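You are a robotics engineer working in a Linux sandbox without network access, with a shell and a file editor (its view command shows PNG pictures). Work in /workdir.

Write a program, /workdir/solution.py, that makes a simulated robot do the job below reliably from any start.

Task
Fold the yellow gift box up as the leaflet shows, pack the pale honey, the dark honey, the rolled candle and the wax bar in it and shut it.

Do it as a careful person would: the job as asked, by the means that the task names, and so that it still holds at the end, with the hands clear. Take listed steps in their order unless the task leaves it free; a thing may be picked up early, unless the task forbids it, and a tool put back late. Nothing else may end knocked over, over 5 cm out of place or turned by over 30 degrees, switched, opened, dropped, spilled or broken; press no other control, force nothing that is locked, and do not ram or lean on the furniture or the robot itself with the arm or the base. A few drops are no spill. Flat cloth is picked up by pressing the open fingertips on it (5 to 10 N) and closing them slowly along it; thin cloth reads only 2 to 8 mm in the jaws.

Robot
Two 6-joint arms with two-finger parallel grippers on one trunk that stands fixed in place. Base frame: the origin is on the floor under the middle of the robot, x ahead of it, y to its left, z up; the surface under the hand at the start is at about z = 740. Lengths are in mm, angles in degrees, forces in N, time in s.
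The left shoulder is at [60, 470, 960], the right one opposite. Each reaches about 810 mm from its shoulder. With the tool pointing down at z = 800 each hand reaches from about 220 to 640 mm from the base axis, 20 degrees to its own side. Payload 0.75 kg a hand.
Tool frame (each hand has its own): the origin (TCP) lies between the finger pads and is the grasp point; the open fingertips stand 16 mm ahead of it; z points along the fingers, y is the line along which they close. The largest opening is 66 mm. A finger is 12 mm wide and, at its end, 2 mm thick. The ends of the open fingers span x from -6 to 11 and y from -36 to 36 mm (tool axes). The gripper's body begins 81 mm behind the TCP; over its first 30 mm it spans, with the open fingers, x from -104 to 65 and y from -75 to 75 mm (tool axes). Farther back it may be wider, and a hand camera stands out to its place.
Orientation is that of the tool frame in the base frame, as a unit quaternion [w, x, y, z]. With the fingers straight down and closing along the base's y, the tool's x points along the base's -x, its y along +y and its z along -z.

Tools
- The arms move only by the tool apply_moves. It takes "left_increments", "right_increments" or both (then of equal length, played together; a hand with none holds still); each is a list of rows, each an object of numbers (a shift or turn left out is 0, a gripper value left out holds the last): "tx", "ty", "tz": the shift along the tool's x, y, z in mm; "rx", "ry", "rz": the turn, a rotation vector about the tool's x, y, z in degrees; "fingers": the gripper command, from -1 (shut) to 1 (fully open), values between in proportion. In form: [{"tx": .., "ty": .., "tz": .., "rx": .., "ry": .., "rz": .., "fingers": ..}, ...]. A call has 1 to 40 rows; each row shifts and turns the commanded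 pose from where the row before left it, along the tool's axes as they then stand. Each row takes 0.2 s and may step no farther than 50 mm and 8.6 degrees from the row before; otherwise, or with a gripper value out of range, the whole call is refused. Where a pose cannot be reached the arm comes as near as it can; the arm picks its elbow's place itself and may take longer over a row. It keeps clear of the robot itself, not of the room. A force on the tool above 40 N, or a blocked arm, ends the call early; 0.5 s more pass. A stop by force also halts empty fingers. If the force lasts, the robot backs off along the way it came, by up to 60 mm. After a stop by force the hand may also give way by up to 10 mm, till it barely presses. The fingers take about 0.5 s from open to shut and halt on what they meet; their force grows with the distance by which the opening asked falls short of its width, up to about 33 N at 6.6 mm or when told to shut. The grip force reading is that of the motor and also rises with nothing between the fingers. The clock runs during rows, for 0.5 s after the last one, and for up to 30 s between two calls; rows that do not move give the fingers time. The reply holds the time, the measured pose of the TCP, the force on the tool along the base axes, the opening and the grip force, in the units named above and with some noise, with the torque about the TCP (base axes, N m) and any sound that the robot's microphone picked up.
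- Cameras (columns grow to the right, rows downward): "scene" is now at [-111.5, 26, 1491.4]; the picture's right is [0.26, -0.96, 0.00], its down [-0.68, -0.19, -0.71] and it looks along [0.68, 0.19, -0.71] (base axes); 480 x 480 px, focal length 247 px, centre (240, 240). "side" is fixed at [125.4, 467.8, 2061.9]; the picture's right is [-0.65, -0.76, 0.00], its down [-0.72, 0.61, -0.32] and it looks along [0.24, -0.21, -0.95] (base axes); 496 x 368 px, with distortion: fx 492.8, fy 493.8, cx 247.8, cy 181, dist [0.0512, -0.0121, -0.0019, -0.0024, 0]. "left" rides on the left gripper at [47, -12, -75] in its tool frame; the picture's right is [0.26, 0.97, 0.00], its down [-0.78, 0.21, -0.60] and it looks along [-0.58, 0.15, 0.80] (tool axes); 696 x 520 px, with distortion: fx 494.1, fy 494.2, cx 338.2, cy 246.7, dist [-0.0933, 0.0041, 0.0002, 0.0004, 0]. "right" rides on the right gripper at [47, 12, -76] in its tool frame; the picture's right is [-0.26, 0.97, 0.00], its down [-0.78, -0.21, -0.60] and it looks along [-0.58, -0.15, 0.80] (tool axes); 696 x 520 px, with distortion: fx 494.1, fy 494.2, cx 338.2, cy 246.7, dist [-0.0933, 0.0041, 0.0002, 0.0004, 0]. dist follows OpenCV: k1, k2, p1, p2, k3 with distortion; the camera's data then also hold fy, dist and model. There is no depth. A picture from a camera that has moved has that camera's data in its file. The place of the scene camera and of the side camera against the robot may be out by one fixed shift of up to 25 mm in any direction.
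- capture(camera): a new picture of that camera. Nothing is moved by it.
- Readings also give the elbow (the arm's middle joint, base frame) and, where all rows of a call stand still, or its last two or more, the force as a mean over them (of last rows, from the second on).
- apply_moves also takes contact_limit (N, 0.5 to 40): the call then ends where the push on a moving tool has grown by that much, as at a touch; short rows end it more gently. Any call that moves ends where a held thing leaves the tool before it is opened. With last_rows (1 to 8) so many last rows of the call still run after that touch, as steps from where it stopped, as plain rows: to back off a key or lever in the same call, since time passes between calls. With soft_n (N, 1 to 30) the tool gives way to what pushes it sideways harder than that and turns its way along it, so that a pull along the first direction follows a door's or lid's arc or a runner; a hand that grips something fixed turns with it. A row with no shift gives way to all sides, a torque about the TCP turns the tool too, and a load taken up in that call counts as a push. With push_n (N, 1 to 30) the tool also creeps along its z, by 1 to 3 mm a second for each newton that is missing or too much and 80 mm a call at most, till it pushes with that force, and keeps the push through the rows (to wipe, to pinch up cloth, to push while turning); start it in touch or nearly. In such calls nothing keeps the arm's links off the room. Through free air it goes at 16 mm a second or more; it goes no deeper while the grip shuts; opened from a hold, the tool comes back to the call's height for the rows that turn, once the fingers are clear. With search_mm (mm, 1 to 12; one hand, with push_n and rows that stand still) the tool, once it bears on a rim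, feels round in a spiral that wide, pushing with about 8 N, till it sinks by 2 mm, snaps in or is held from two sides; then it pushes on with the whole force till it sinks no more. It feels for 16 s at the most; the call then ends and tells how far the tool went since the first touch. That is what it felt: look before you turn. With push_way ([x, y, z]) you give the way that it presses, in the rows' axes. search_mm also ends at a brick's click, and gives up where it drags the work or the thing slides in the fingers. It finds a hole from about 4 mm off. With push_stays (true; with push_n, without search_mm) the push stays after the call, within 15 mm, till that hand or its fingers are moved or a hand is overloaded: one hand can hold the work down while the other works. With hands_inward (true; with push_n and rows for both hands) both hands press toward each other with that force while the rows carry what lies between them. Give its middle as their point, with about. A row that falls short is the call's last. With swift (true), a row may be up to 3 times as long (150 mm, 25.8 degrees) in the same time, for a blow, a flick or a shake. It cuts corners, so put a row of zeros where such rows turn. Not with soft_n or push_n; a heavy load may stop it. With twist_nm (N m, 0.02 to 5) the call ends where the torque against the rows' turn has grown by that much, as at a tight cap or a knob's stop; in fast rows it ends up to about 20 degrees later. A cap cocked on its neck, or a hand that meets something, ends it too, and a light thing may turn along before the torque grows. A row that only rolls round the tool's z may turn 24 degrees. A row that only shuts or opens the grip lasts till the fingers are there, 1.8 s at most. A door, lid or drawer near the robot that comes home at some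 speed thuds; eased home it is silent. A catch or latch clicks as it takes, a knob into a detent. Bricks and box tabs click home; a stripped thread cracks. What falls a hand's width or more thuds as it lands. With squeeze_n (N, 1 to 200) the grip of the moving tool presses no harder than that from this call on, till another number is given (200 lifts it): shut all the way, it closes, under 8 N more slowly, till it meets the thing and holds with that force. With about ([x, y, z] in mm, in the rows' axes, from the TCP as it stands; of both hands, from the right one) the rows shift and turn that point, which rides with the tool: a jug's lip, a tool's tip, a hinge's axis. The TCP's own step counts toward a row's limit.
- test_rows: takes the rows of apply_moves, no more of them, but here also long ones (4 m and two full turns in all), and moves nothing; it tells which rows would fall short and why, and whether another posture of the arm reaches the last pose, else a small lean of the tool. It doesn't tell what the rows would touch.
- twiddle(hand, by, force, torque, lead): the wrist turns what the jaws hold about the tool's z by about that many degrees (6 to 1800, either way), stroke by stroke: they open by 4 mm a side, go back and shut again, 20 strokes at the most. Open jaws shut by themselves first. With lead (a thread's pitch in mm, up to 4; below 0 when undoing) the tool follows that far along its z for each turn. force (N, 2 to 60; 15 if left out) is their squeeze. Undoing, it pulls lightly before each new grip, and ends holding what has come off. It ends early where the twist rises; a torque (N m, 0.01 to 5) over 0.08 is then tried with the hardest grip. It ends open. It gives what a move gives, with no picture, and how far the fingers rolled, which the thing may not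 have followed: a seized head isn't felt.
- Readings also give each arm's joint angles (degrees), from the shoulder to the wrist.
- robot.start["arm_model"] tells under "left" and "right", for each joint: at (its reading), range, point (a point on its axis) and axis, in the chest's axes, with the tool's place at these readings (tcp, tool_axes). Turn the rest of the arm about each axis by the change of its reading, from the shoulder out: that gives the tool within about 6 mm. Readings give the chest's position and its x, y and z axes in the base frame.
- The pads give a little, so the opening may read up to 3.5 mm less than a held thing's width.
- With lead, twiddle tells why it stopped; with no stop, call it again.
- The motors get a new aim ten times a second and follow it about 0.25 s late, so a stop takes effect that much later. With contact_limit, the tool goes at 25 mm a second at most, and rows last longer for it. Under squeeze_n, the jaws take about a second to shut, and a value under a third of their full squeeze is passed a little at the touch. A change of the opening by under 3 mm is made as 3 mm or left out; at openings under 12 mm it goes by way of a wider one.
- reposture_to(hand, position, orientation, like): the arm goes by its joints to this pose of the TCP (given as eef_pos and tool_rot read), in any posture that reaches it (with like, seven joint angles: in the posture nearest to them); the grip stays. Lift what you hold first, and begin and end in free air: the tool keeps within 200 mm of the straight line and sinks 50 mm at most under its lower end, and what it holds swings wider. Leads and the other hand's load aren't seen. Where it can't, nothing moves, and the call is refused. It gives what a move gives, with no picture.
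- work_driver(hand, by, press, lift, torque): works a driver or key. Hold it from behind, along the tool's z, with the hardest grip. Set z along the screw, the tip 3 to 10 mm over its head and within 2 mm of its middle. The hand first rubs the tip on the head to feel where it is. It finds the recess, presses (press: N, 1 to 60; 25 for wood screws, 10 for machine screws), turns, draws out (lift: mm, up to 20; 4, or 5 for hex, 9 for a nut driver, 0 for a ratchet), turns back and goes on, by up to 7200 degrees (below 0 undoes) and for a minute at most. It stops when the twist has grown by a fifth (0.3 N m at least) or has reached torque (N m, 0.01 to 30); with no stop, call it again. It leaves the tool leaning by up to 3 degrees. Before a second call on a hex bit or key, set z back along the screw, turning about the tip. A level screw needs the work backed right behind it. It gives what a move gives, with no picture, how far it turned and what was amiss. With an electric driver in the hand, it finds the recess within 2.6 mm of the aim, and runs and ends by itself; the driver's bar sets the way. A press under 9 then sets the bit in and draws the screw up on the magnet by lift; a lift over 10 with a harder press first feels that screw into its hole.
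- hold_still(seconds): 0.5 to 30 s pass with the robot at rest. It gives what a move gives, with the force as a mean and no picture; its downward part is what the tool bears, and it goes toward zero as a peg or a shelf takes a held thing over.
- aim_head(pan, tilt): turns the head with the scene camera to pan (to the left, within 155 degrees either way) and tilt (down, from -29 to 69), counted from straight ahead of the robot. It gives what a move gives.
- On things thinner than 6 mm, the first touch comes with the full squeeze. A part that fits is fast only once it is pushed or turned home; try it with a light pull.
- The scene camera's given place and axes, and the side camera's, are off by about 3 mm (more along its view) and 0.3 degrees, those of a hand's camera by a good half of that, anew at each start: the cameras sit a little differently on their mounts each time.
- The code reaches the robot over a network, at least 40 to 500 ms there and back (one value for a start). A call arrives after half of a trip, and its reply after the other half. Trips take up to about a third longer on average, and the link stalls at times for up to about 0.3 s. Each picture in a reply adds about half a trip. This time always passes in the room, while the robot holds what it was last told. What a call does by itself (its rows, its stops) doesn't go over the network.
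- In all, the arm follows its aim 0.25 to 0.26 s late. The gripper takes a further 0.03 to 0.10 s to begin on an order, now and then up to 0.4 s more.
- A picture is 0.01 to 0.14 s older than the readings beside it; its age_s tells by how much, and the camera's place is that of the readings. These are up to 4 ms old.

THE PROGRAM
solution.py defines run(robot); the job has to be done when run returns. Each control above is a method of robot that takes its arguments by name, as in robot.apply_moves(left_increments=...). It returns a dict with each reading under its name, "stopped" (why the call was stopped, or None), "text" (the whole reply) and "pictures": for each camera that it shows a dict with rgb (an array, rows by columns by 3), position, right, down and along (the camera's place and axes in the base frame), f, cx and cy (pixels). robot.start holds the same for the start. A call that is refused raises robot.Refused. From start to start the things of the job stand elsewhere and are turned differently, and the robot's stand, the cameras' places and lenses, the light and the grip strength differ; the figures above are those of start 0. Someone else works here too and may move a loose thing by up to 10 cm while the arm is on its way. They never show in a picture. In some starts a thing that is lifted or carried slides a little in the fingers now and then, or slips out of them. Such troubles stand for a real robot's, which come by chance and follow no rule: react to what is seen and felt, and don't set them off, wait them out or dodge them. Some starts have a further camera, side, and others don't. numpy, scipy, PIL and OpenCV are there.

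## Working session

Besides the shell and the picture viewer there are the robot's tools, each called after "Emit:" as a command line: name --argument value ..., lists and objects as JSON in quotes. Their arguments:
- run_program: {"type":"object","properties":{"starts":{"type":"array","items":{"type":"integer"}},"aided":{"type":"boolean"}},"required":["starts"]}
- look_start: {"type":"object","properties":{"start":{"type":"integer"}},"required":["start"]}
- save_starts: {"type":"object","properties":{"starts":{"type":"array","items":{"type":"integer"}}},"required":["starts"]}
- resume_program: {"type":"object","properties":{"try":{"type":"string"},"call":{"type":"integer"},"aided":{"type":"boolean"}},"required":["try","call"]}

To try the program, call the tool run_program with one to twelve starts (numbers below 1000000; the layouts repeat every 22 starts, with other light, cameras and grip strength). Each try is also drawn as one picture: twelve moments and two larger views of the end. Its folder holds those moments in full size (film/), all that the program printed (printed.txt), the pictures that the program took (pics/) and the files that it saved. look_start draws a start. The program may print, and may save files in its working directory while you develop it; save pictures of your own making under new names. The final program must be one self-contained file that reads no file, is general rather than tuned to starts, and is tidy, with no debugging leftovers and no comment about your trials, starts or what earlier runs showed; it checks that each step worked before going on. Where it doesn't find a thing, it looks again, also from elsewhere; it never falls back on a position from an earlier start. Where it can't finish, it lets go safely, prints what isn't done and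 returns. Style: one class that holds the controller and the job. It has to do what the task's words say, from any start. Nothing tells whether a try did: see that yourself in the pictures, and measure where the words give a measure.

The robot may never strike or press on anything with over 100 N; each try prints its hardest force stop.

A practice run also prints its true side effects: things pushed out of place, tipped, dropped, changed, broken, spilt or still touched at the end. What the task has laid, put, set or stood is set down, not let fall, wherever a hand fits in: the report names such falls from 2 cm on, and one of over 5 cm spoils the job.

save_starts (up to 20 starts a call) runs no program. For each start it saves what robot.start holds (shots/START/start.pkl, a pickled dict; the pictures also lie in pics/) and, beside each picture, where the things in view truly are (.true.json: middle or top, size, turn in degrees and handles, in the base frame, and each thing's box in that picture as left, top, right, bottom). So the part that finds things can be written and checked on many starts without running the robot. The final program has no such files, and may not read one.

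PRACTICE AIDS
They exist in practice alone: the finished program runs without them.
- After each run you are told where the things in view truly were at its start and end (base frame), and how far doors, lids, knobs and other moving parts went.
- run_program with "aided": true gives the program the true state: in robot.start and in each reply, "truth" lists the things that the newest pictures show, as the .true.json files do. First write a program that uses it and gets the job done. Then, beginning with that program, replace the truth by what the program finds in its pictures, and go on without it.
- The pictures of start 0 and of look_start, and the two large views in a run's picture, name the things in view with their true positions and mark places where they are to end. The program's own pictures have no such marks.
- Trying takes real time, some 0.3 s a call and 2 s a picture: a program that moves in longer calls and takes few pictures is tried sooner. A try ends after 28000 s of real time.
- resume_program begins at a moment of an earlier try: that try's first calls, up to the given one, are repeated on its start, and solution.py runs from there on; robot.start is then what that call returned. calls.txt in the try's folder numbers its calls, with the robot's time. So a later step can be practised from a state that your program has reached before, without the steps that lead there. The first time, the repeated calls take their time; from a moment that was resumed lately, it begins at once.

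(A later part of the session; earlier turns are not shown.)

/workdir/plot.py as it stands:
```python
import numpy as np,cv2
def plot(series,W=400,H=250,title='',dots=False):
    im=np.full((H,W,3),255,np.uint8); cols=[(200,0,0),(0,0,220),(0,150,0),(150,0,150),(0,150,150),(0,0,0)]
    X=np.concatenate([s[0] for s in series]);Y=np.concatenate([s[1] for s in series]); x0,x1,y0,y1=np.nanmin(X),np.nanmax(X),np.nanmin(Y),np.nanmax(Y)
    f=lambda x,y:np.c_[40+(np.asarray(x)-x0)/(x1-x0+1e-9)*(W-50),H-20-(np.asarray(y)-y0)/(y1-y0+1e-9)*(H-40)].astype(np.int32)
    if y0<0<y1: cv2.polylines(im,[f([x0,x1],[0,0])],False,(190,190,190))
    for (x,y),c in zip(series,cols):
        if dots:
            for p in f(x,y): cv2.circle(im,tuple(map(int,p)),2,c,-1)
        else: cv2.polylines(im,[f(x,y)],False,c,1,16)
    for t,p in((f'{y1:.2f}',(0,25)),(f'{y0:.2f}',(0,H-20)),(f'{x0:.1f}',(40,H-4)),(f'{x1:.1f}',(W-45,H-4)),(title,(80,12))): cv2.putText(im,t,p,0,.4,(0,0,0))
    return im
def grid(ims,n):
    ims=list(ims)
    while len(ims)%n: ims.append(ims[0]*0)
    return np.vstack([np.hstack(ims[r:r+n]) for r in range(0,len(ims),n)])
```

```bash
cd /workdir && ls && cat lib3.py
```

```text
dry.py
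full.txt
job.txt
lay.py
lib0.py
lib1.py
lib2.py
lib3.py
man.py
man_old.py
mk.sh
ov.py
p2.sh
pics
plot.py
poses.pkl
pr.sh
runs
seg.py
shots
show.py
solution.py
start0
t1.py
t10.py
t11.py
t12.py
t13.py
t14.py
t15.py
t16.py
t17.py
t18.py
t2.py
t3.py
t4.py
t5.py
t6.py
t7.py
t8.py
t9.py
tb.py
v
import numpy as np, cv2, pickle
from scipy.spatial.transform import Rotation as Rot
np.set_printoptions(precision=1,suppress=True,linewidth=200)
def qR(q): return Rot.from_quat([q[1],q[2],q[3],q[0]]).as_matrix()
def rv(v): return cv2.Rodrigues(np.radians(np.asarray(v,float)))[0]
def lg(R): return Rot.from_matrix(R).as_rotvec(degrees=True)
def Rx(a): return rv([a,0,0])
def Ry(a): return rv([0,a,0])
def Rz(a): return rv([0,0,a])
def T(R=np.eye(3),p=(0,0,0)):
    M=np.eye(4); M[:3,:3]=R; M[:3,3]=p; return M
def inv(M): return T(M[:3,:3].T,-M[:3,:3].T@M[:3,3])
def ap(M,P): return np.asarray(P,float)@M[:3,:3].T+M[:3,3]
DOWN=np.diag([-1.,1,-1])
J=[0,1,3,4,5,6]
def ry(a): c,s=np.cos(np.radians(a)),np.sin(np.radians(a)); return np.array([[c,0,s],[0,1,0],[-s,0,c]])
def rz(a): c,s=np.cos(np.radians(a)),np.sin(np.radians(a)); return np.array([[c,-s,0],[s,c,0],[0,0,1]])
class Kin:
    def __init__(s,start,h):
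        m=start['arm_model'][h]; s.rng=np.array(m['range'])[J]; s.sg=-1 if h=='left' else 1
        s.o=np.array([60,-470*s.sg+.1,960.2]); s.up=np.array([59.55,0,300]); s.fore=300.; s.hand=199.8
    def chain(s,q):
        R1=rz(s.sg*q[0]); R2=R1@ry(q[1]); R3=R2@ry(q[2]); R4=R3@rz(s.sg*q[3]); R5=R4@ry(q[4]); R6=R5@rz(s.sg*q[5])
        e=s.o+R2@s.up; w=e+R3[:,2]*s.fore
        return T(R6,w+R6[:,2]*s.hand),np.array([s.o,s.o,e,e+R3[:,2]*200,w,w+R6[:,2]*105]),np.array([s.sg*R1[:,2],R1[:,1],R1[:,1],s.sg*R3[:,2],R4[:,1],s.sg*R6[:,2]])
    def fk(s,q): return s.chain(q)[0]
    def jac(s,q):
        M,P,A=s.chain(q)
        return M,np.vstack([np.radians(np.cross(A,M[:3,3]-P)).T,A.T])
    def ik(s,G,like,branch=(1,-1)):
        w=G[:3,3]-G[:3,2]*s.hand-s.o; r=np.hypot(w[0],w[1]); d=np.linalg.norm(w); u=np.linalg.norm(s.up); a0=np.degrees(np.arctan2(s.up[0],s.up[2]))
        ac=lambda c:np.degrees(np.arccos(np.clip(c,-1,1))); az=np.degrees(np.arctan2(w[1],w[0]))
        q2=np.degrees(np.arctan2(r,w[2]))-ac((u*u+d*d-s.fore**2)/(2*u*d))-a0; q3=180-ac((u*u+s.fore**2-d*d)/(2*u*s.fore))+a0
        R=(rz(az)@ry(q2+q3)).T@G[:3,:3]; out=[]
        for b in branch:
            q4=np.degrees(np.arctan2(b*R[1,2],b*R[0,2])); q5=b*ac(R[2,2]); X=(rz(q4)@ry(q5)).T@R
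            q=np.array([s.sg*az,q2,q3,s.sg*q4,q5,s.sg*np.degrees(np.arctan2(X[1,0],X[0,0]))]); q[[3,5]]+=360*np.round((np.asarray(like)-q)[[3,5]]/360); out.append(q)
        q=min(out,key=lambda q:np.abs(q-like).sum())
        return q,max(0,d-u-s.fore+3,(s.rng[:,0]-q).max(),(q-s.rng[:,1]).max())
def campose(c): return T(Rot.from_matrix(np.array([c['right'],c['down'],c['along']]).T).as_matrix(),c['position'])
def Kd(c): return np.array([[c['f'],0,c['cx']],[0,c.get('fy',c['f']),c['cy']],[0,0,1.]]),np.array(c.get('dist',[0]*5),float)
def proj(c,Pc):
    K,d=Kd(c); z=np.maximum(Pc[...,2],1e-3); x=Pc[...,0]/z; y=Pc[...,1]/z; r=np.minimum(x*x+y*y,2.0)
    g=1+d[0]*r+d[1]*r*r+d[4]*r**3
    return np.stack([K[0,0]*(x*g+2*d[2]*x*y+d[3]*(r+2*x*x))+K[0,2],K[1,1]*(y*g+d[2]*(r+2*y*y)+2*d[3]*x*y)+K[1,2]],-1)
def rays(c,uv):
    K,d=Kd(c); u=cv2.undistortPoints(np.asarray(uv,float).reshape(-1,1,2),K,d).reshape(-1,2)
    return np.c_[u,np.ones(len(u))]
def tool(r,h): return T(qR(r[h+'_tool_rot']),r[h+'_eef_pos'])
def joints(r,h): return np.array(r[h+'_joint angles'])[J]
_out=[]
def say(*a): _out.append(' '.join(map(str,a))); open('out.txt','w').write('\n'.join(_out)+'\n')
TIP=T(p=[4,0,16])
def unit(v): v=np.asarray(v,float); return v/np.linalg.norm(v)
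def pose(p,axis=(0,0,-1),jaw=(0,1,0)):
    z=unit(axis); x=unit(np.cross(jaw,z)); return T(np.c_[x,np.cross(z,x),z],p)
def about(p,axis,a): R=rv(unit(axis)*a); return T(R,np.asarray(p,float)-R@p)
def sh(x=0,y=0,z=0): return T(p=[x,y,z])
FLIP=T(Rz(180))
def torq(kin,q):
    M,P,A=kin.chain(q); g=np.array([0,0,-9.81e-3])
    ms=[(1,.8,(P[1]+P[2])/2+.2*(P[2]-P[1])),(2,.32,P[2]+(P[3]-P[2])*.55),(3,.41,P[3]+(P[4]-P[3])*.5),(4,.12,P[4]+(P[5]-P[4])*.5),(5,.7,ap(M,[-12,0,-110]))]
    return np.array([sum(A[j]@np.cross(c-P[j],m*g) for k,m,c in ms if k>=j) for j in range(6)])
def lerp(A,G,t): return T(A[:3,:3]@rv(lg(A[:3,:3].T@G[:3,:3])*t),A[:3,3]+(G[:3,3]-A[:3,3])*t)
def sym(h): return h+[(x,-y) for x,y in h[::-1]]
PAN={'base':(None,None,None,sym([(-56.5,93.3),(56.5,93.3)])),
 'fw':('base',(-56.5,0),(0,1),sym([(-56.5,90),(-119.3,90)])),'bw':('base',(56.5,0),(0,-1),sym([(56.5,90),(119.5,90)])),
 'lid':('bw',(119.5,0),(0,-1),sym([(119.5,82),(229.2,82)])),
 'tuck':('lid',(229.2,0),(0,-1),sym([(229.2,78.2),(265,78.2),(273.1,76.7),(280.4,72.2),(285.3,65.6),(287.6,55.2)]))}
for k,s_ in(('l',1),('r',-1)):
    m=lambda P,a=1:[(x*a,y*s_) for x,y in P]; E_=[(59.8,90),(117.3,90),(115.8,117.2),(102.3,142.7),(64.3,142.7),(60,138.5)]
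    PAN[k+'fe']=('fw',(0,90*s_),(s_,0),m(E_,-1)); PAN[k+'be']=('bw',(0,90*s_),(s_,0),m(E_))
    PAN[k+'ow']=('base',(0,93.3*s_),(s_,0),m([(-58.2,93.3),(58.2,93.3),(58.2,156.3),(-58.2,156.3)]))
    PAN[k+'wt']=(k+'ow',(0,156.3*s_),(s_,0),m([(-54,156.3),(54,156.3),(54,163.2),(-54,163.2)]))
    PAN[k+'iw']=(k+'wt',(0,163.2*s_),(s_,0),m([(-53.9,163.2),(53.9,163.2),(51,224.4),(-51,224.4)]))
    PAN[k+'lw']=('lid',(0,82*s_),(s_,0),m([(122.8,82),(123.9,91),(127.7,100),(134.3,109.6),(143.8,118.9),(157.5,129.3),(169.2,136.4),(204.3,136.4),(223.6,82)]))
def panel(n,A):
    par,p,ax,_=PAN[n]
    return np.eye(4) if par is None else panel(par,A)@about([*p,1.4],[*ax,0],A.get(n,0))
def cuboid(x,y,d,st=6):
    g=np.stack(np.meshgrid(*[np.linspace(a,b,int((b-a)/st)+2) for a,b in(x,y,d)],indexing='ij'),-1); m=np.ones(g.shape[:3],bool); m[1:-1,1:-1,1:-1]=0
    return g[m]*[1,1,-1]
BODY=dict(rail=cuboid((-29,21),(-75,75),(97,127)),mount=cuboid((-108,-24),(-28,28),(97,150)),cam=cuboid((16,61),(-35,15),(78,125)),wrist=cuboid((-39,31),(-40,40),(127,230)))
FING=np.array([(u*min(5.2+.4*d,27),v*(2+.305*min(d,70)),-d) for d in np.r_[0:30:3,30:98:5] for u in np.linspace(-1,1,9) for v in(0,.5,1)])
def parts(w): return dict(BODY,fp=FING+[0,w/2,0],fm=(FING+[0,w/2,0])*[1,-1,1])
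def pdist(P,poly):
    a=np.array(poly,float); d=np.roll(a,-1,0)-a; r=P[:,None,:2]-a; t=np.clip((r*d).sum(2)/(d*d).sum(1),0,1)
    e=np.linalg.norm(r-t[...,None]*d,axis=2).min(1); c=d[:,0]*r[...,1]-d[:,1]*r[...,0]; e[(c>=0).all(1)|(c<=0).all(1)]=0
    return np.hypot(e,P[:,2]-1.4)-1.4
def clear(G,w,A,lim=8,skip=()):
    out={}
    for k,P in parts(w).items():
        P=ap(G,P)
        if P[:,2].min()<lim: out[k+'/table']=int(P[:,2].min())
        for n in PAN:
            if n in skip and k[0]=='f': continue
            d=pdist(ap(inv(panel(n,A)),P),PAN[n][3]).min()
            if d<lim: out[k+'/'+n]=int(round(d))
    return out
SAG=np.array([0,.166,.134,.6,.4,0]); FR0=np.array([.21,.63,.46,.2,.29,.31]); FR1=np.array([0,.083,0,.107,.18,0]); STIFF=np.array([2.5,4.2,7,.8,2.5,.5])
class Arm:
    def __init__(s,start,h):
        s.h=h; s.kin=Kin(start,h); s.cmd=tool(start,h); s.cam=inv(s.cmd)@campose(start['pictures'][h]); s.loose=True
        s.off=np.zeros(6); s.shift=np.zeros(3); s.bias=np.zeros(6); s.q=s.read(start); s.dir=np.zeros(6); s.f=1
    def tip(s,q): return T(p=s.shift)@s.kin.fk(q+s.off)@TIP
    def solve(s,G,q):
        q,e=s.kin.ik(T(p=-s.shift)@G@inv(TIP),q+s.off); return q-s.off,e
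    def read(s,r): return s.kin.ik(tool(r,s.h),joints(r,s.h))[0]
    def lead(s,q,F=None):
        t=torq(s.kin,q); d=(FR0+FR1*np.abs(t))*s.dir+s.bias
        if F is not None:
            M,P,A=s.kin.chain(q); Jp=np.radians(np.cross(A,(M@TIP)[:3,3]-P)).T; give=Jp.T*.0573/STIFF[:,None]
            d=d+give@(np.array(F,float)-np.linalg.solve(Jp@give,Jp@d))
        return d-SAG*t
    def row(s,q,f,F=None):
        s.dir=np.clip(s.dir+(q-s.est)/(.06 if F is None else .4),-1,1); s.est=s.q=q
        G=s.kin.fk(q+s.lead(q,F)); D=inv(s.cmd)@G; n=int(max(np.linalg.norm(D[:3,3])/48,np.linalg.norm(lg(D[:3,:3]))/8.4))+1; out=[]; A=s.cmd
        for i in range(1,n+1):
            M=lerp(A,G,i/n); D=inv(s.cmd)@M; s.cmd=M
            out.append(dict(zip(('tx','ty','tz','rx','ry','rz','fingers'),map(float,np.r_[D[:3,3],lg(D[:3,:3]),f]))))
        s.f=f; return out
def short(k): return {'lid':'lid','tuck flap':'tuck','lid flap':'tuck'}.get(k,''.join(w[0] for w in k.split()))
PIV={'row':(0,-93.3),'low':(0,93.3),'fw':(-56.5,0),'bw':(56.5,0)}
class C:
    v=0
    def __init__(s,robot,state=None):
        s.r=robot; s.last=robot.start; s.log=[]; s.n=0; s.states={}; s.A={}; s.h='L'; s.slip=np.zeros(3); s.corr=np.zeros(3); s.F=np.zeros(3); s.dry=type(robot).__name__=='Mock'
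        if state:
            d,s.box,s.A=pickle.loads(state); s.a={}
            for h in d: s.a[h]=a=Arm.__new__(Arm); a.__dict__=d[h]; a.kin=Kin(robot.start,a.h)
        else: s.a={h[0].upper():Arm(robot.start,h) for h in('left','right')}
    @property
    def arm(s): return s.a[s.h]
    def now(s): return inv(s.box)@s.arm.tip(s.arm.read(s.last))
    def aim(s): return inv(s.box)@s.arm.tip(s.arm.q)
    def width(s): return s.last[s.arm.h+'_gripper_width']
    def path(s,Gs,step=25,turn=5.5):
        a=s.arm; A=s.aim(); q=a.q; out=[]
        for G in Gs:
            n=int(max(1,np.ceil(np.linalg.norm(G[:3,3]-A[:3,3])/step-1e-3),np.ceil(np.linalg.norm(lg(A[:3,:3].T@G[:3,:3]))/turn-1e-3)))
            for i in range(1,n+1):
                q1,e=a.solve(s.box@lerp(A,G,i/n),q); m=int(np.ceil(np.abs(q1-q).max()/(1.6*turn)+1e-6))
                out+=[q+(q1-q)*j/m for j in range(1,m+1)]; q=q1
                if e>1: say('unreachable',q,round(e))
            A=G
        return out
    def play(s,qs,w=None,F=None,learn=False,late=False,**k):
        a=s.arm; q0=a.read(s.last); a.est=(q0 if F is None else a.q).copy(); F=None if F is None else s.box[:3,:3]@F
        fs=np.full(len(qs),a.f) if w is None else np.interp(np.linspace(0,1,len(qs)+1)[1:],np.linspace(0,1,np.size(w)),np.minimum(np.atleast_1d(w)/33-1,1))
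        if late: qs=list(qs)+[qs[-1]]; fs=np.r_[a.f,fs]
        rows=[r for q,f in zip(qs,fs) for r in a.row(q,f,F)]
        for i in range(0,len(rows),40):
            s.last=s.r.apply_moves(**{a.h+'_increments':rows[i:i+40]},**k); s.n+=1
            if s.last['stopped']:
                say(s.n,'STOP',s.last['stopped'][:110]); a.q=a.read(s.last); a.cmd=tool(s.last,a.h); a.bias=a.bias-a.lead(a.q); a.loose=True; break
        if learn:
            q1=a.read(s.last); a.bias+=np.where((np.abs(q1-q0)>.25)|((a.q-q1)*a.dir>0),.7,0)*(a.q-q1)
        s.keep()
        ex=[l for l in s.last['text'].split('\n') if l and not l.startswith(('left','right','clock','chest','head','stop'))]
        if ex: say(s.n,'text:',ex)
    def go(s,Gs,w=None,step=25,turn=5.5,**k): s.play(s.path([Gs] if isinstance(Gs,np.ndarray) else Gs,step,turn),w,**k)
    def settle(s,G,w=None,n=2):
        s.go(G,w); G=G if isinstance(G,np.ndarray) else G[-1]
        for _ in range(n):
            if np.linalg.norm(s.now()[:3,3]-G[:3,3])<1.0: break
            a=s.arm; e=a.q-a.read(s.last); a.bias+=np.where(e*a.dir>0,.8,0)*e; s.go(G)
        if not s.arm.loose: s.arm.bias*=.5
    def press(s,F,**k):
        a=s.arm; a.dir[1:3]=np.clip(a.kin.jac(a.q)[1][:3].T@s.box[:3,:3]@F*.0573,-1,1)[1:3]; s.play([a.q]*2,F=F,**k)
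    def bear(s,Gs,F,w=None,**k):
        """in firm contact: the path rides on where the tip has really got to"""
        a=s.arm; F=np.array(F,float); s.go([T(p=s.slip)@G for G in Gs],w,turn=3,F=F+s.corr,**k)
        if s.dry: return
        if s.last['stopped']: s.slip=(s.now()-Gs[-1])[:3,3]; a.bias*=0; return
        s.slip=(s.now()-Gs[-1])[:3,3]; a.q=a.solve(s.box@T(p=s.slip)@Gs[-1],a.q)[0]
        s.F=-s.box[:3,:3].T@s.last[a.h+'_force']; s.corr[2]=np.clip(s.corr[2]+.4*(F-s.F)[2],-8,8)
    def wait(s,t): s.last=s.r.hold_still(seconds=t); s.n+=1; s.keep()
    def best(s,Gs,flips=(0,1)):
        """flip and start posture with the widest joint margins along the poses"""
        a=s.arm; out=[]
        for f in flips:
            for b in(1,-1):
                q=np.zeros(6); qs=[]
                for G in Gs:
                    G=T(p=-a.shift)@s.box@G@(FLIP if f else np.eye(4))@inv(TIP); q,e=a.kin.ik(G,q,(b,)); qs.append(q)
                qs=np.array(qs); m=min((qs-a.kin.rng[:,0]).min(),(a.kin.rng[:,1]-qs).min(),np.abs(qs[:,4]).min(),qs[:,2].min()-15); out.append((m-.01*np.abs(qs[:,3]).max(),f,qs-a.off))
        return max(out,key=lambda o:o[0])
    def jump(s,G,like=None):
        a=s.arm; q,e=a.solve(s.box@G,a.q if like is None else np.array(like,float)); a.bias=np.zeros(6); a.dir=np.zeros(6); qc=q+a.lead(q); M=a.kin.fk(qc)
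        s.last=s.r.reposture_to(hand=a.h,position=M[:3,3].tolist(),orientation=np.roll(Rot.from_matrix(M[:3,:3]).as_quat(),1).tolist(),like=np.insert(qc,2,0).tolist()); s.n+=1
        a.cmd=M; a.q=q; a.loose=False; s.keep()
        if e>1 or s.last['stopped'] or np.abs(a.read(s.last)-q).max()>3: say('jump',q,e,a.read(s.last)-q,s.last['stopped'])
    def swing(s,q1,w=None):
        """by the joints, in free air"""
        q=s.arm.q; n=int(np.ceil(np.abs(q1-q).max()/1.5))+1; qs=[]; A=s.arm.kin.fk(q)
        for i in range(1,n+1):
            qi=q+(q1-q)*i/n; G=s.arm.kin.fk(qi)
            if i==n or np.linalg.norm(G[:3,3]-A[:3,3])>22 or np.linalg.norm(lg(A[:3,:3].T@G[:3,:3]))>4.5: qs.append(qi); A=G
        s.play(qs,w)
    def keep(s): s.states[s.n]=pickle.dumps(({h:{k:v for k,v in a.__dict__.items() if k!='kin'} for h,a in s.a.items()},s.box,s.A)); pickle.dump(s.states,open('states.pkl','wb'))
    def truth(s): return {short(t['name'].replace('yellow gift box ','')) if 'gift box ' in t['name'] else t['name']:t for t in s.last.get('truth',[])}
    def rep(s,tag=''):
        t=s.truth(); b=t.get('yellow gift box'); B=inv(s.box); A={k:round(v['now']) for k,v in t.items() if 'now' in v}
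        ch={k:v for k,v in A.items() if abs(v-s.A.get(k,0))>1.5}; s.A.update(ch); yaw=np.degrees(np.arctan2(s.box[1,0],s.box[0,0]))
        say(s.n,tag,s.aim()[:3,3].round(),'e',(s.now()-s.aim())[:3,3],'F',(B[:3,:3]@s.last[s.arm.h+'_force']).round(),'w',s.width(),'g',round(s.last[s.arm.h+'_grasp_force']),'box',*((ap(B,b['centre']).round(),int((b['yaw']+90-yaw+90)%180-90),b['tilt']) if b else ''),' '.join(f'{k}={v}' for k,v in ch.items())); s.keep()
    def snap(s,c,tag=''):
        r=s.r.capture(camera=c); s.n+=1; p=dict(r['pictures'][c]); s.last=dict(s.last,truth=r.get('truth',[]))
        s.log.append(dict(tag=tag,cam=c,pic=p,read={k:v for k,v in s.last.items() if k!='pictures'},n=s.n,box=s.box,tip=s.box@s.now(),A=dict(s.A))); s.keep()
        pickle.dump(dict(log=s.log),open('log.pkl','wb')); return p
    def rebox(s):
        if s.dry: return
        t=s.truth(); A=[(0,0)]; b=t['yellow gift box']; Bq=[b['centre'][:2]]
        for n,p in PIV.items():
            if n in t: A.append(p); Bq.append(t[n]['pivot'][:2])
        A=np.array(A,float);Bq=np.array(Bq); a=A-A.mean(0);q=Bq-Bq.mean(0); num=(a[:,0]*q[:,1]-a[:,1]*q[:,0]).sum(); den=(a*q).sum(); y=np.radians(b['yaw']+90)
        if np.cos(y)*s.box[0,0]+np.sin(y)*s.box[1,0]<0: y+=np.pi
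        R=Rz(np.degrees(np.arctan2(num+1e4*np.sin(y),den+1e4*np.cos(y)))); s.box=T(R,np.r_[Bq.mean(0)-R[:2,:2]@A.mean(0),740]); s.keep()
def resume(robot,run,n):
    import glob
    c=C(robot,pickle.load(open(glob.glob(f'/workdir/runs/{run:03d}_*/states.pkl')[0],'rb'))[n]); c.n=n
    if c.dry:
        for a in c.a.values(): M=a.cmd; robot.reposture_to(a.h,M[:3,3],np.roll(Rot.from_matrix(M[:3,:3]).as_quat(),1),list(np.insert(a.q,2,0)))
    return c
def start0(robot):
    if 'left' not in robot.start['pictures']: robot.start['pictures']=pickle.load(open('/workdir/shots/0/start.pkl','rb'))['pictures']
    c=C(robot); c.box=T(Rz(-14.45),[401,294,740])
    c.a['L'].off=np.array([-.21,-.02,.08,0,1.49,-1.39]); c.a['L'].shift=np.array([4.4,-1.1,0])
    c.a['R'].off=np.array([-.71,-.29,.12,1.76,.97,1.24])
    return c
```

```bash
cd /workdir && cat man.py && cat mk.sh full.txt pr.sh p2.sh show.py
```

```text
class Halt(Exception): pass
def run(robot):
    try: job(robot)
    except Halt as e: say('HALT',e)
def S(a): return np.sin(np.radians(a))
def Co(a): return np.cos(np.radians(a))
I4=np.eye(4)
def need(c,k,lo,hi=999):
    if not c.dry and not lo<=c.A.get(k,0)<=hi: c.snap('side'); c.snap('left'); raise Halt(f'{k} {c.A.get(k,0)}')
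def plan(c,Gs,flips=(0,1),tag=''):
    m,f,qs=c.best(Gs,flips); say('best',tag,round(m),f,qs[0].round())
    if m<2: say(qs.min(0).round(),qs.max(0).round()); raise Halt('margin')
    return (FLIP if f else I4),qs[0]
def column(c,q,top):
    """postures straight up from q, the wrist kept within its range"""
    a=c.arm; G=a.tip(q); dz=max(1,top+740-G[2,3]); qs=[]
    for z in np.linspace(0,dz,int(dz/22)+2): q=a.solve(sh(z=z)@G,q)[0]; qs.append(np.r_[q[:4],np.clip(q[4],-95,112),q[5]])
    return qs
def travel(c,q,w=None,top=255):
    """over the box to the posture q"""
    a=c.arm; other=q[4]*a.q[4]<0 or a.loose; top+=45*other; down=column(c,q,top)[::-1]
    c.play(column(c,a.q,top),w)
    if other: c.jump(inv(c.box)@a.tip(down[0]),down[0])
    else: c.swing(down[0])
    c.play(down)
    if not c.dry and np.abs(a.read(c.last)-q).max()>5: raise Halt(f'off {a.read(c.last)-q}')
def see(c,tag=''): c.snap('side',tag); c.rep(tag); c.rebox()
def steer(c,goal,F=18):
    a,b=np.array([66,136,2.8]),np.array([110,97,2.8]); G=pose((a+b)/2,jaw=a-b); w=np.linalg.norm(a-b)-2; D=inv(c.box)@goal
    path=[lerp(I4,D,t)@G for t in np.linspace(0,1,7)]; X,q=plan(c,[sh(z=60)@G]+path); path=[P@X for P in path]
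    c.swing(q,w); c.settle(sh(z=6)@path[0]); c.go(path[0],step=2); c.press([0,0,-F]); c.rep('press'); c.slip=np.zeros(3); c.corr=np.zeros(3)
    for P in path[1:]: c.go(P,step=8,turn=2,F=[0,0,-F])
    c.go([sh(z=6)@path[-1],sh(z=60)@path[-1]],step=10); c.box=goal; see(c,'steered')
def script(c,P,K,**k):
    for a,b in zip(K,K[1:]): ks=dense([a,b],6); c.go([P(*u) for u in ks[1:]],np.abs(ks[:,-1])*(max(abs(a[-1]),abs(b[-1]))>3),turn=4,late=True,**k); c.rep(b)
WPATH=[(0,48,0),(20,42,0),(40,33,0),(60,22,0),(80,8,-1),(100,-5,-2),(120,-15,-2),(137,-20,-2),(154,-24,-2)]
def wallpose(n,th,e,dz=0,sg=52):
    sx=1 if n[1]=='b' else -1; s=1 if n[0]=='l' else -1
    return sh(z=dz)@panel(n,{n[1]+'w':th,n:e})@pose([98*sx,122*s,1.4],[-Co(sg)*sx,-s*S(sg),0],[0,0,1])
def wall(c,n,mid):
    sx=1 if n[1]=='b' else -1; s=1 if n[0]=='l' else -1
    for k in range(5):
        r=c.A.get(n,0) if not c.dry else 27*k
        if r>21: break
        pry(c,n)
    need(c,n,21); D=inv(c.box)@mid; path=[wallpose(n,*p) for p in WPATH[:-2]]+[sh(z=3*(0<t<1))@lerp(I4,D,t)@wallpose(n,*WPATH[-2]) for t in np.linspace(0,1,7 if sx>0 else 1)]+[D@wallpose(n,*WPATH[-1])]
    X,q=plan(c,[sh(0,22*s,40)@wallpose(n,0,48)]+path+[D@wallpose(n,92,0)],(int(sx<0),)); H=lambda *a:wallpose(n,*a)@X; pre=H(0,48)
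    travel(c,q,56,110); c.settle([sh(0,22*s,-1)@pre,sh(0,11*s,-1)@pre,sh(z=-1)@pre]);  c.go([pre]*5,[56,0],squeeze_n=200); c.rep('grip')
    c.go([G@X for G in path],turn=3,step=15); c.box=mid
    c.wait(4); c.rep('held')
    c.go([H(120,-10,-1),H(92,0)],turn=3); c.rep('back'); c.go([H(92,0)]*2,30); c.go(H(92,0)@sh(z=-60)); see(c,'off')
def earpose(sx,s,B,al,be,ph,w):
    """B: pinning fingertip (u from the wall, v from the ear's hinge); al, be: lean outward and away from the wall; ph: roll"""
    U,V=np.array([-sx,0,0.]),np.array([0,s,0.]); up=unit(U*np.tan(np.radians(be))+V*np.tan(np.radians(al))+[0,0,1])
    j=-U*Co(ph)-V*S(ph); j[2]=-(j@up)/up[2]; j=unit(j); G=pose(np.array([56.5*sx,90*s,2.8])+U*B[0]+V*B[1]+j*w/2,-up,j)
    return sh(z=5.2*abs(G[2,0])+2*max(j[2],0))@G
def dense(K,n=4): K=np.array(K,float); return np.array([np.interp(np.arange(0,len(K)-1+1e-6,1/n),range(len(K)),K[:,i]) for i in range(K.shape[1])]).T
def carry(c,goal,over=0,Y=-35):
    a=c.A.get('fw',80); H=lambda th:panel('fw',dict(fw=th))@pose([-56.5-20,Y,1.4],[1,0,0],[0,0,1]); D=inv(c.box)@goal
    path=[lerp(I4,D,t)@H(a) for t in np.linspace(0,1,5)]; X,q=plan(c,[H(a)@sh(z=-80)]+path+([D@H(over)] if over else []))
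    travel(c,q,30); c.settle(H(a)@X); c.go([H(a)@X]*3,0,squeeze_n=200); c.go([sh(z=1)@P@X for P in path],step=12,turn=3); c.box=goal; c.rep('carried')
    if over: c.go(sh(z=-1)@H(over)@X,turn=3); c.rep('over'); c.wait(4); a=84
    c.go(H(a)@X,turn=3); c.go([H(a)@X]*2,30); c.go(H(a)@X@sh(z=-80)); see(c,'carry')
def ear(c,n,B=(46,36),K=[(36,2,0,66),(33,16,15,28),(22,22,50,28),(2,18,60,66)],N=13):
    sx=1 if n[1]=='b' else -1; s=1 if n[0]=='l' else -1; B=(42,41) if sx<0 else (44,38.5); K=[(36,-2,4,66),(36,2,12,27),(33,16,30,26),(22,22,50,28),(2,18,60,66)] if sx<0 else [(46,-3,5,66),(46,0,12,27),(42,22,36,24),(26,28,54,32),(8,27,60,66)]; ks=dense(K,8); Gs=[earpose(sx,s,B,*k) for k in ks]; F=[0,0,-N]
    X,q=plan(c,[Gs[0]@sh(z=-80)]+Gs[::2],(int(s<0),),tag=n); Gs=[G@X for G in Gs]
    travel(c,q,66); c.settle([Gs[0]@sh(z=-40),sh(z=6)@Gs[0]]); c.go(Gs[0],step=2); c.press(F); c.slip=np.zeros(3); c.corr=np.zeros(3); c.rep('press')
    m=4
    for i in range(1,len(ks),m):
        c.bear(Gs[i:i+m],F,ks[i-1:i+m,3],squeeze_n=20)
        if c.v:
            c.rep(ks[i+m-1].round())
    c.wait(3); c.rep('top'); ws=np.linspace(66,25,7)
    c.bear([earpose(sx,s,B,*K[-1][:3],w)@X for w in ws[1:]],[0,0,-N*.7],ws); P=c.aim(); c.go([sh(z=5)@P,sh(z=100)@P]); see(c,n); need(c,n,65)
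def sidepose(s,Y,z,lam,w=0,X0=-8,sg=22):
    """(Y,z): the tip of the outer finger (w>0) or of the inner one (w<0); lam: lean outward"""
    return T(Rx(-s*lam),[X0,s*Y,z])@pose([0,-s*w/2,5.2*S(sg)],[S(sg),0,-Co(sg)])
def flap(ow,wt,t,d):
    u=lambda a:np.array([Co(a),S(a)]); return np.array([93.3,1.4])+63*u(ow)+6.9*u(ow+wt)+d*u(t)
def rock(c,s,goal,roll=92):
    a=88; O=sh(-9*(88-c.A.get('fw',80))/17); H=lambda th:panel('fw',dict(fw=th))@pose([-56.5-20,-20*s,1.4],[Co(25),s*S(25),0],[0,0,-s]); D=inv(c.box)@goal
    R=lambda r:about([-58.2,0,0],[0,-1,0],np.interp(r,[40,90],[0,22]))@about([0,93.3*s,1.4],[-s,0,0],r)@H(90); rs=np.linspace(0,roll,13)
    path=[lerp(I4,D,t)@H(a+(90-a)*t) for t in np.linspace(0,1,5)]; X,q=plan(c,[O@H(a)@sh(z=-80)]+path+[D@R(r) for r in rs],(0,))
    travel(c,q,40); c.settle(O@H(a)); c.go([lerp(O,I4,t)@H(a) for t in(.3,.6,1,1,1)],[40,10,0],squeeze_n=200); c.go([sh(z=1)@P for P in path],step=12,turn=3); c.box=goal; c.rep('carried')
    c.go([R(r) for r in rs],turn=4); c.wait(2); c.snap('scene'); c.rep('roll'); c.go([R(r) for r in rs[::-1]],turn=6); c.rep('back')
    c.go([H(88)]*3,30); c.go(H(88)@sh(z=-80)); see(c,'rock')
def side(c,s,d=45):
    k='l' if s>0 else 'r'; P=lambda *a:sidepose(s,*a); ow=c.A.get(k+'ow',0) if not c.dry else 42; t0=ow+c.A.get(k+'wt',0)+c.A.get(k+'iw',0)
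    path=[P(*flap(o,w,t,d),90-t) for o,w,t in dense([(ow,c.A.get(k+'wt',0),t0),(70,8,86),(83,21,117),(88,44,149)],4)]
    X,q=plan(c,[path[0]@sh(z=-60)]+path+[P(60,60,l) for l in range(-60,25,10)]+[P(90,20,0)],(0,),'side')
    travel(c,q,32); c.settle(path[0]); c.go([path[0]]*3,0,squeeze_n=200); c.rep('grip')
    for i in range(1,13,4): c.go(path[i:i+4],turn=4); c.rep(i)
    c.snap('scene')
def tuckin(c,s):
    P=lambda *a:sidepose(s,*a); K=[(53,90,-59,3),(52,87,-57,6),(51,83,-53,14),(49,79,-48,20),(48,74,-43,24)]
    c.go([P(*k) for k in K],[0,0,0,14,20,24]); c.rep('open')
    script(c,P,[K[-1],(48,68,-20,26),(48,67,15,26),(48,67,15,0),(48,67,-28,0),(48,67,-28,-64),(48,66,12,-64),(48,65,12,-52),(56,44,0,-43)]); c.snap('scene')
    script(c,P,[(56,44,0,-43),(70,33,0,-27),(84,28,0,-11),(90,28,0,0)],squeeze_n=200); c.snap('scene'); c.snap('left')
def pry(c,n,N=23,to=47,sq=6.5,back=8.5,l0=-2,H=3):
    """one fingertip pins the wall, the other bites the ear's edge and lifts it"""
    sx=1 if n[1]=='b' else -1; s=1 if n[0]=='l' else -1; w=52.7+back; w1=back+52.7*Co(c.A.get(n,0))
    P=lambda z,l,u:about([0,s*(88-back),z],[s,0,0],l)@pose([85*sx,s*(90-back+u/2),z])
    X,q=plan(c,[P(70,0,66)]+[P(2,l,61) for l in range(0,to,5)],(0,)); travel(c,q,66,110 if c.A.get('bw',0)<20 else 200); c.settle(P(8,l0,66)); c.go(P(2.8,l0,66),step=2); c.press([0,0,-N]); tr=[]
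    def do(K,w,N=N,H=H):
        c.go([P(2.5,l,u) for l,u in K],w,F=[0,-s*H,-N],squeeze_n=sq); f=c.box[:3,:3].T@c.last['left_force']; G=c.now(); u=c.width(); A,B=ap(G,[[0,s*u/2,0],[0,-s*u/2,0]])
        tr.append(f"{c.truth().get(n,{}).get('now',0):.0f} w{u} g{c.last['left_grasp_force']:.0f} F{f.round()} A{s*A[1]:.0f},{A[2]:.1f} B{s*B[1]:.0f},{B[2]:.1f} |")
    do([(l0,u) for u in np.interp(range(1,7),[0,3],[66,w1])],46,N,2); do([(l,w1-l*l/400) for l in np.r_[0,np.linspace(2,to,13)]],46,N+3); do([(l,w+3-l*l/300) for l in np.linspace(to,16,8)],64,N-8,0)
    c.go([P(2.6,14,65),P(5,14,66),P(12,14,66),P(30,12,66),P(80,0,66)],66,squeeze_n=200); say(n,*tr); see(c,n)
def seat(c,s,a=39):
    """takes the back ear and turns the back wall upright with it"""
    n='lbe' if s>0 else 'rbe'; H=lambda th,e:panel(n,{'bw':th,n:e})@pose([56.5+44,s*121,1.4],[-Co(a),-s*S(a),0],[0,0,-s]); th,e=(c.A['bw'],c.A[n]) if not c.dry else (72,78)
    X,q=plan(c,[H(th,e)@sh(z=-50),H(th,e),H(92,90)],(0,)); travel(c,q,34); c.settle(H(th,e)); c.go([H(th,e)]*3,0,squeeze_n=200); c.rep('ear')
    c.go([H(92,90),sh(z=-1)@H(93,90)],step=5,turn=3); c.rep('down'); c.go(H(89,88)); c.go([c.aim()]*2,30); c.go(c.aim()@sh(z=-60)); see(c,'seat')
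cd /workdir; cat lib3.py man.py - > solution.py; python3 dry.py $1 && sed 's/  */ /g' /tmp/dry/out.txt | grep -E "^(jump|unreach|CLR|best)" | head -${2:-12}
W=T(Rz(-10),[415,390,740])
def job(robot):
    c=start0(robot); c.jump(c.aim())
    steer(c,T(Rz(30),[385,340,740])); wall(c,'lbe',W); need(c,'bw',80); wall(c,'lfe',c.box); need(c,'fw',80); carry(c,W)
    for n in('rfe','lfe','rbe','lbe'): ear(c,n)
    for s in(-1,1): rock(c,s,W)
    seat(c,1); side(c,1); tuckin(c,1)
d=$(ls -d /workdir/runs/* | tail -1); echo $d; cat $d/out.txt | sed 's/  */ /g' | cut -c1-${1:-230}
/workdir/pr.sh 300 | sed -E 's/\[[^]]*\] e \[[^]]*\] //; s/\.([] ])/\1/g' | grep -v -E "^best|press|^sq|^try"
import sys,glob,pickle,cv2,numpy as np
from plot import grid
run=sorted(glob.glob('runs/*'))[-1] if len(sys.argv)<2 or sys.argv[1]=='-' else glob.glob(f'runs/{sys.argv[1]}*')[0]
n=int(sys.argv[2]) if len(sys.argv)>2 else 4
L=pickle.load(open(run+'/log.pkl','rb'))['log']
if len(sys.argv)>3: L=[L[i] for i in eval(sys.argv[3])]
W=int(sys.argv[4]) if len(sys.argv)>4 else 348; H=W*3//4; ims=[]
for l in L:
    im=l['pic']['rgb'][...,::-1]
    if l['cam'] in('left','right'): im=im[::-1,::-1]
    if l['cam']=='side': im=im[90:330,90:410]
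    if l['cam']=='scene': im=im[150:345,100:360]
    im=cv2.resize(im,(W,H),interpolation=cv2.INTER_AREA if im.shape[1]>W else cv2.INTER_CUBIC).copy(); cv2.putText(im,f"{l['n']} {l['tag']}",(3,14),0,.5,(255,0,255),2); ims.append(im)
cv2.imwrite('v/a.png',grid(ims,n))
```

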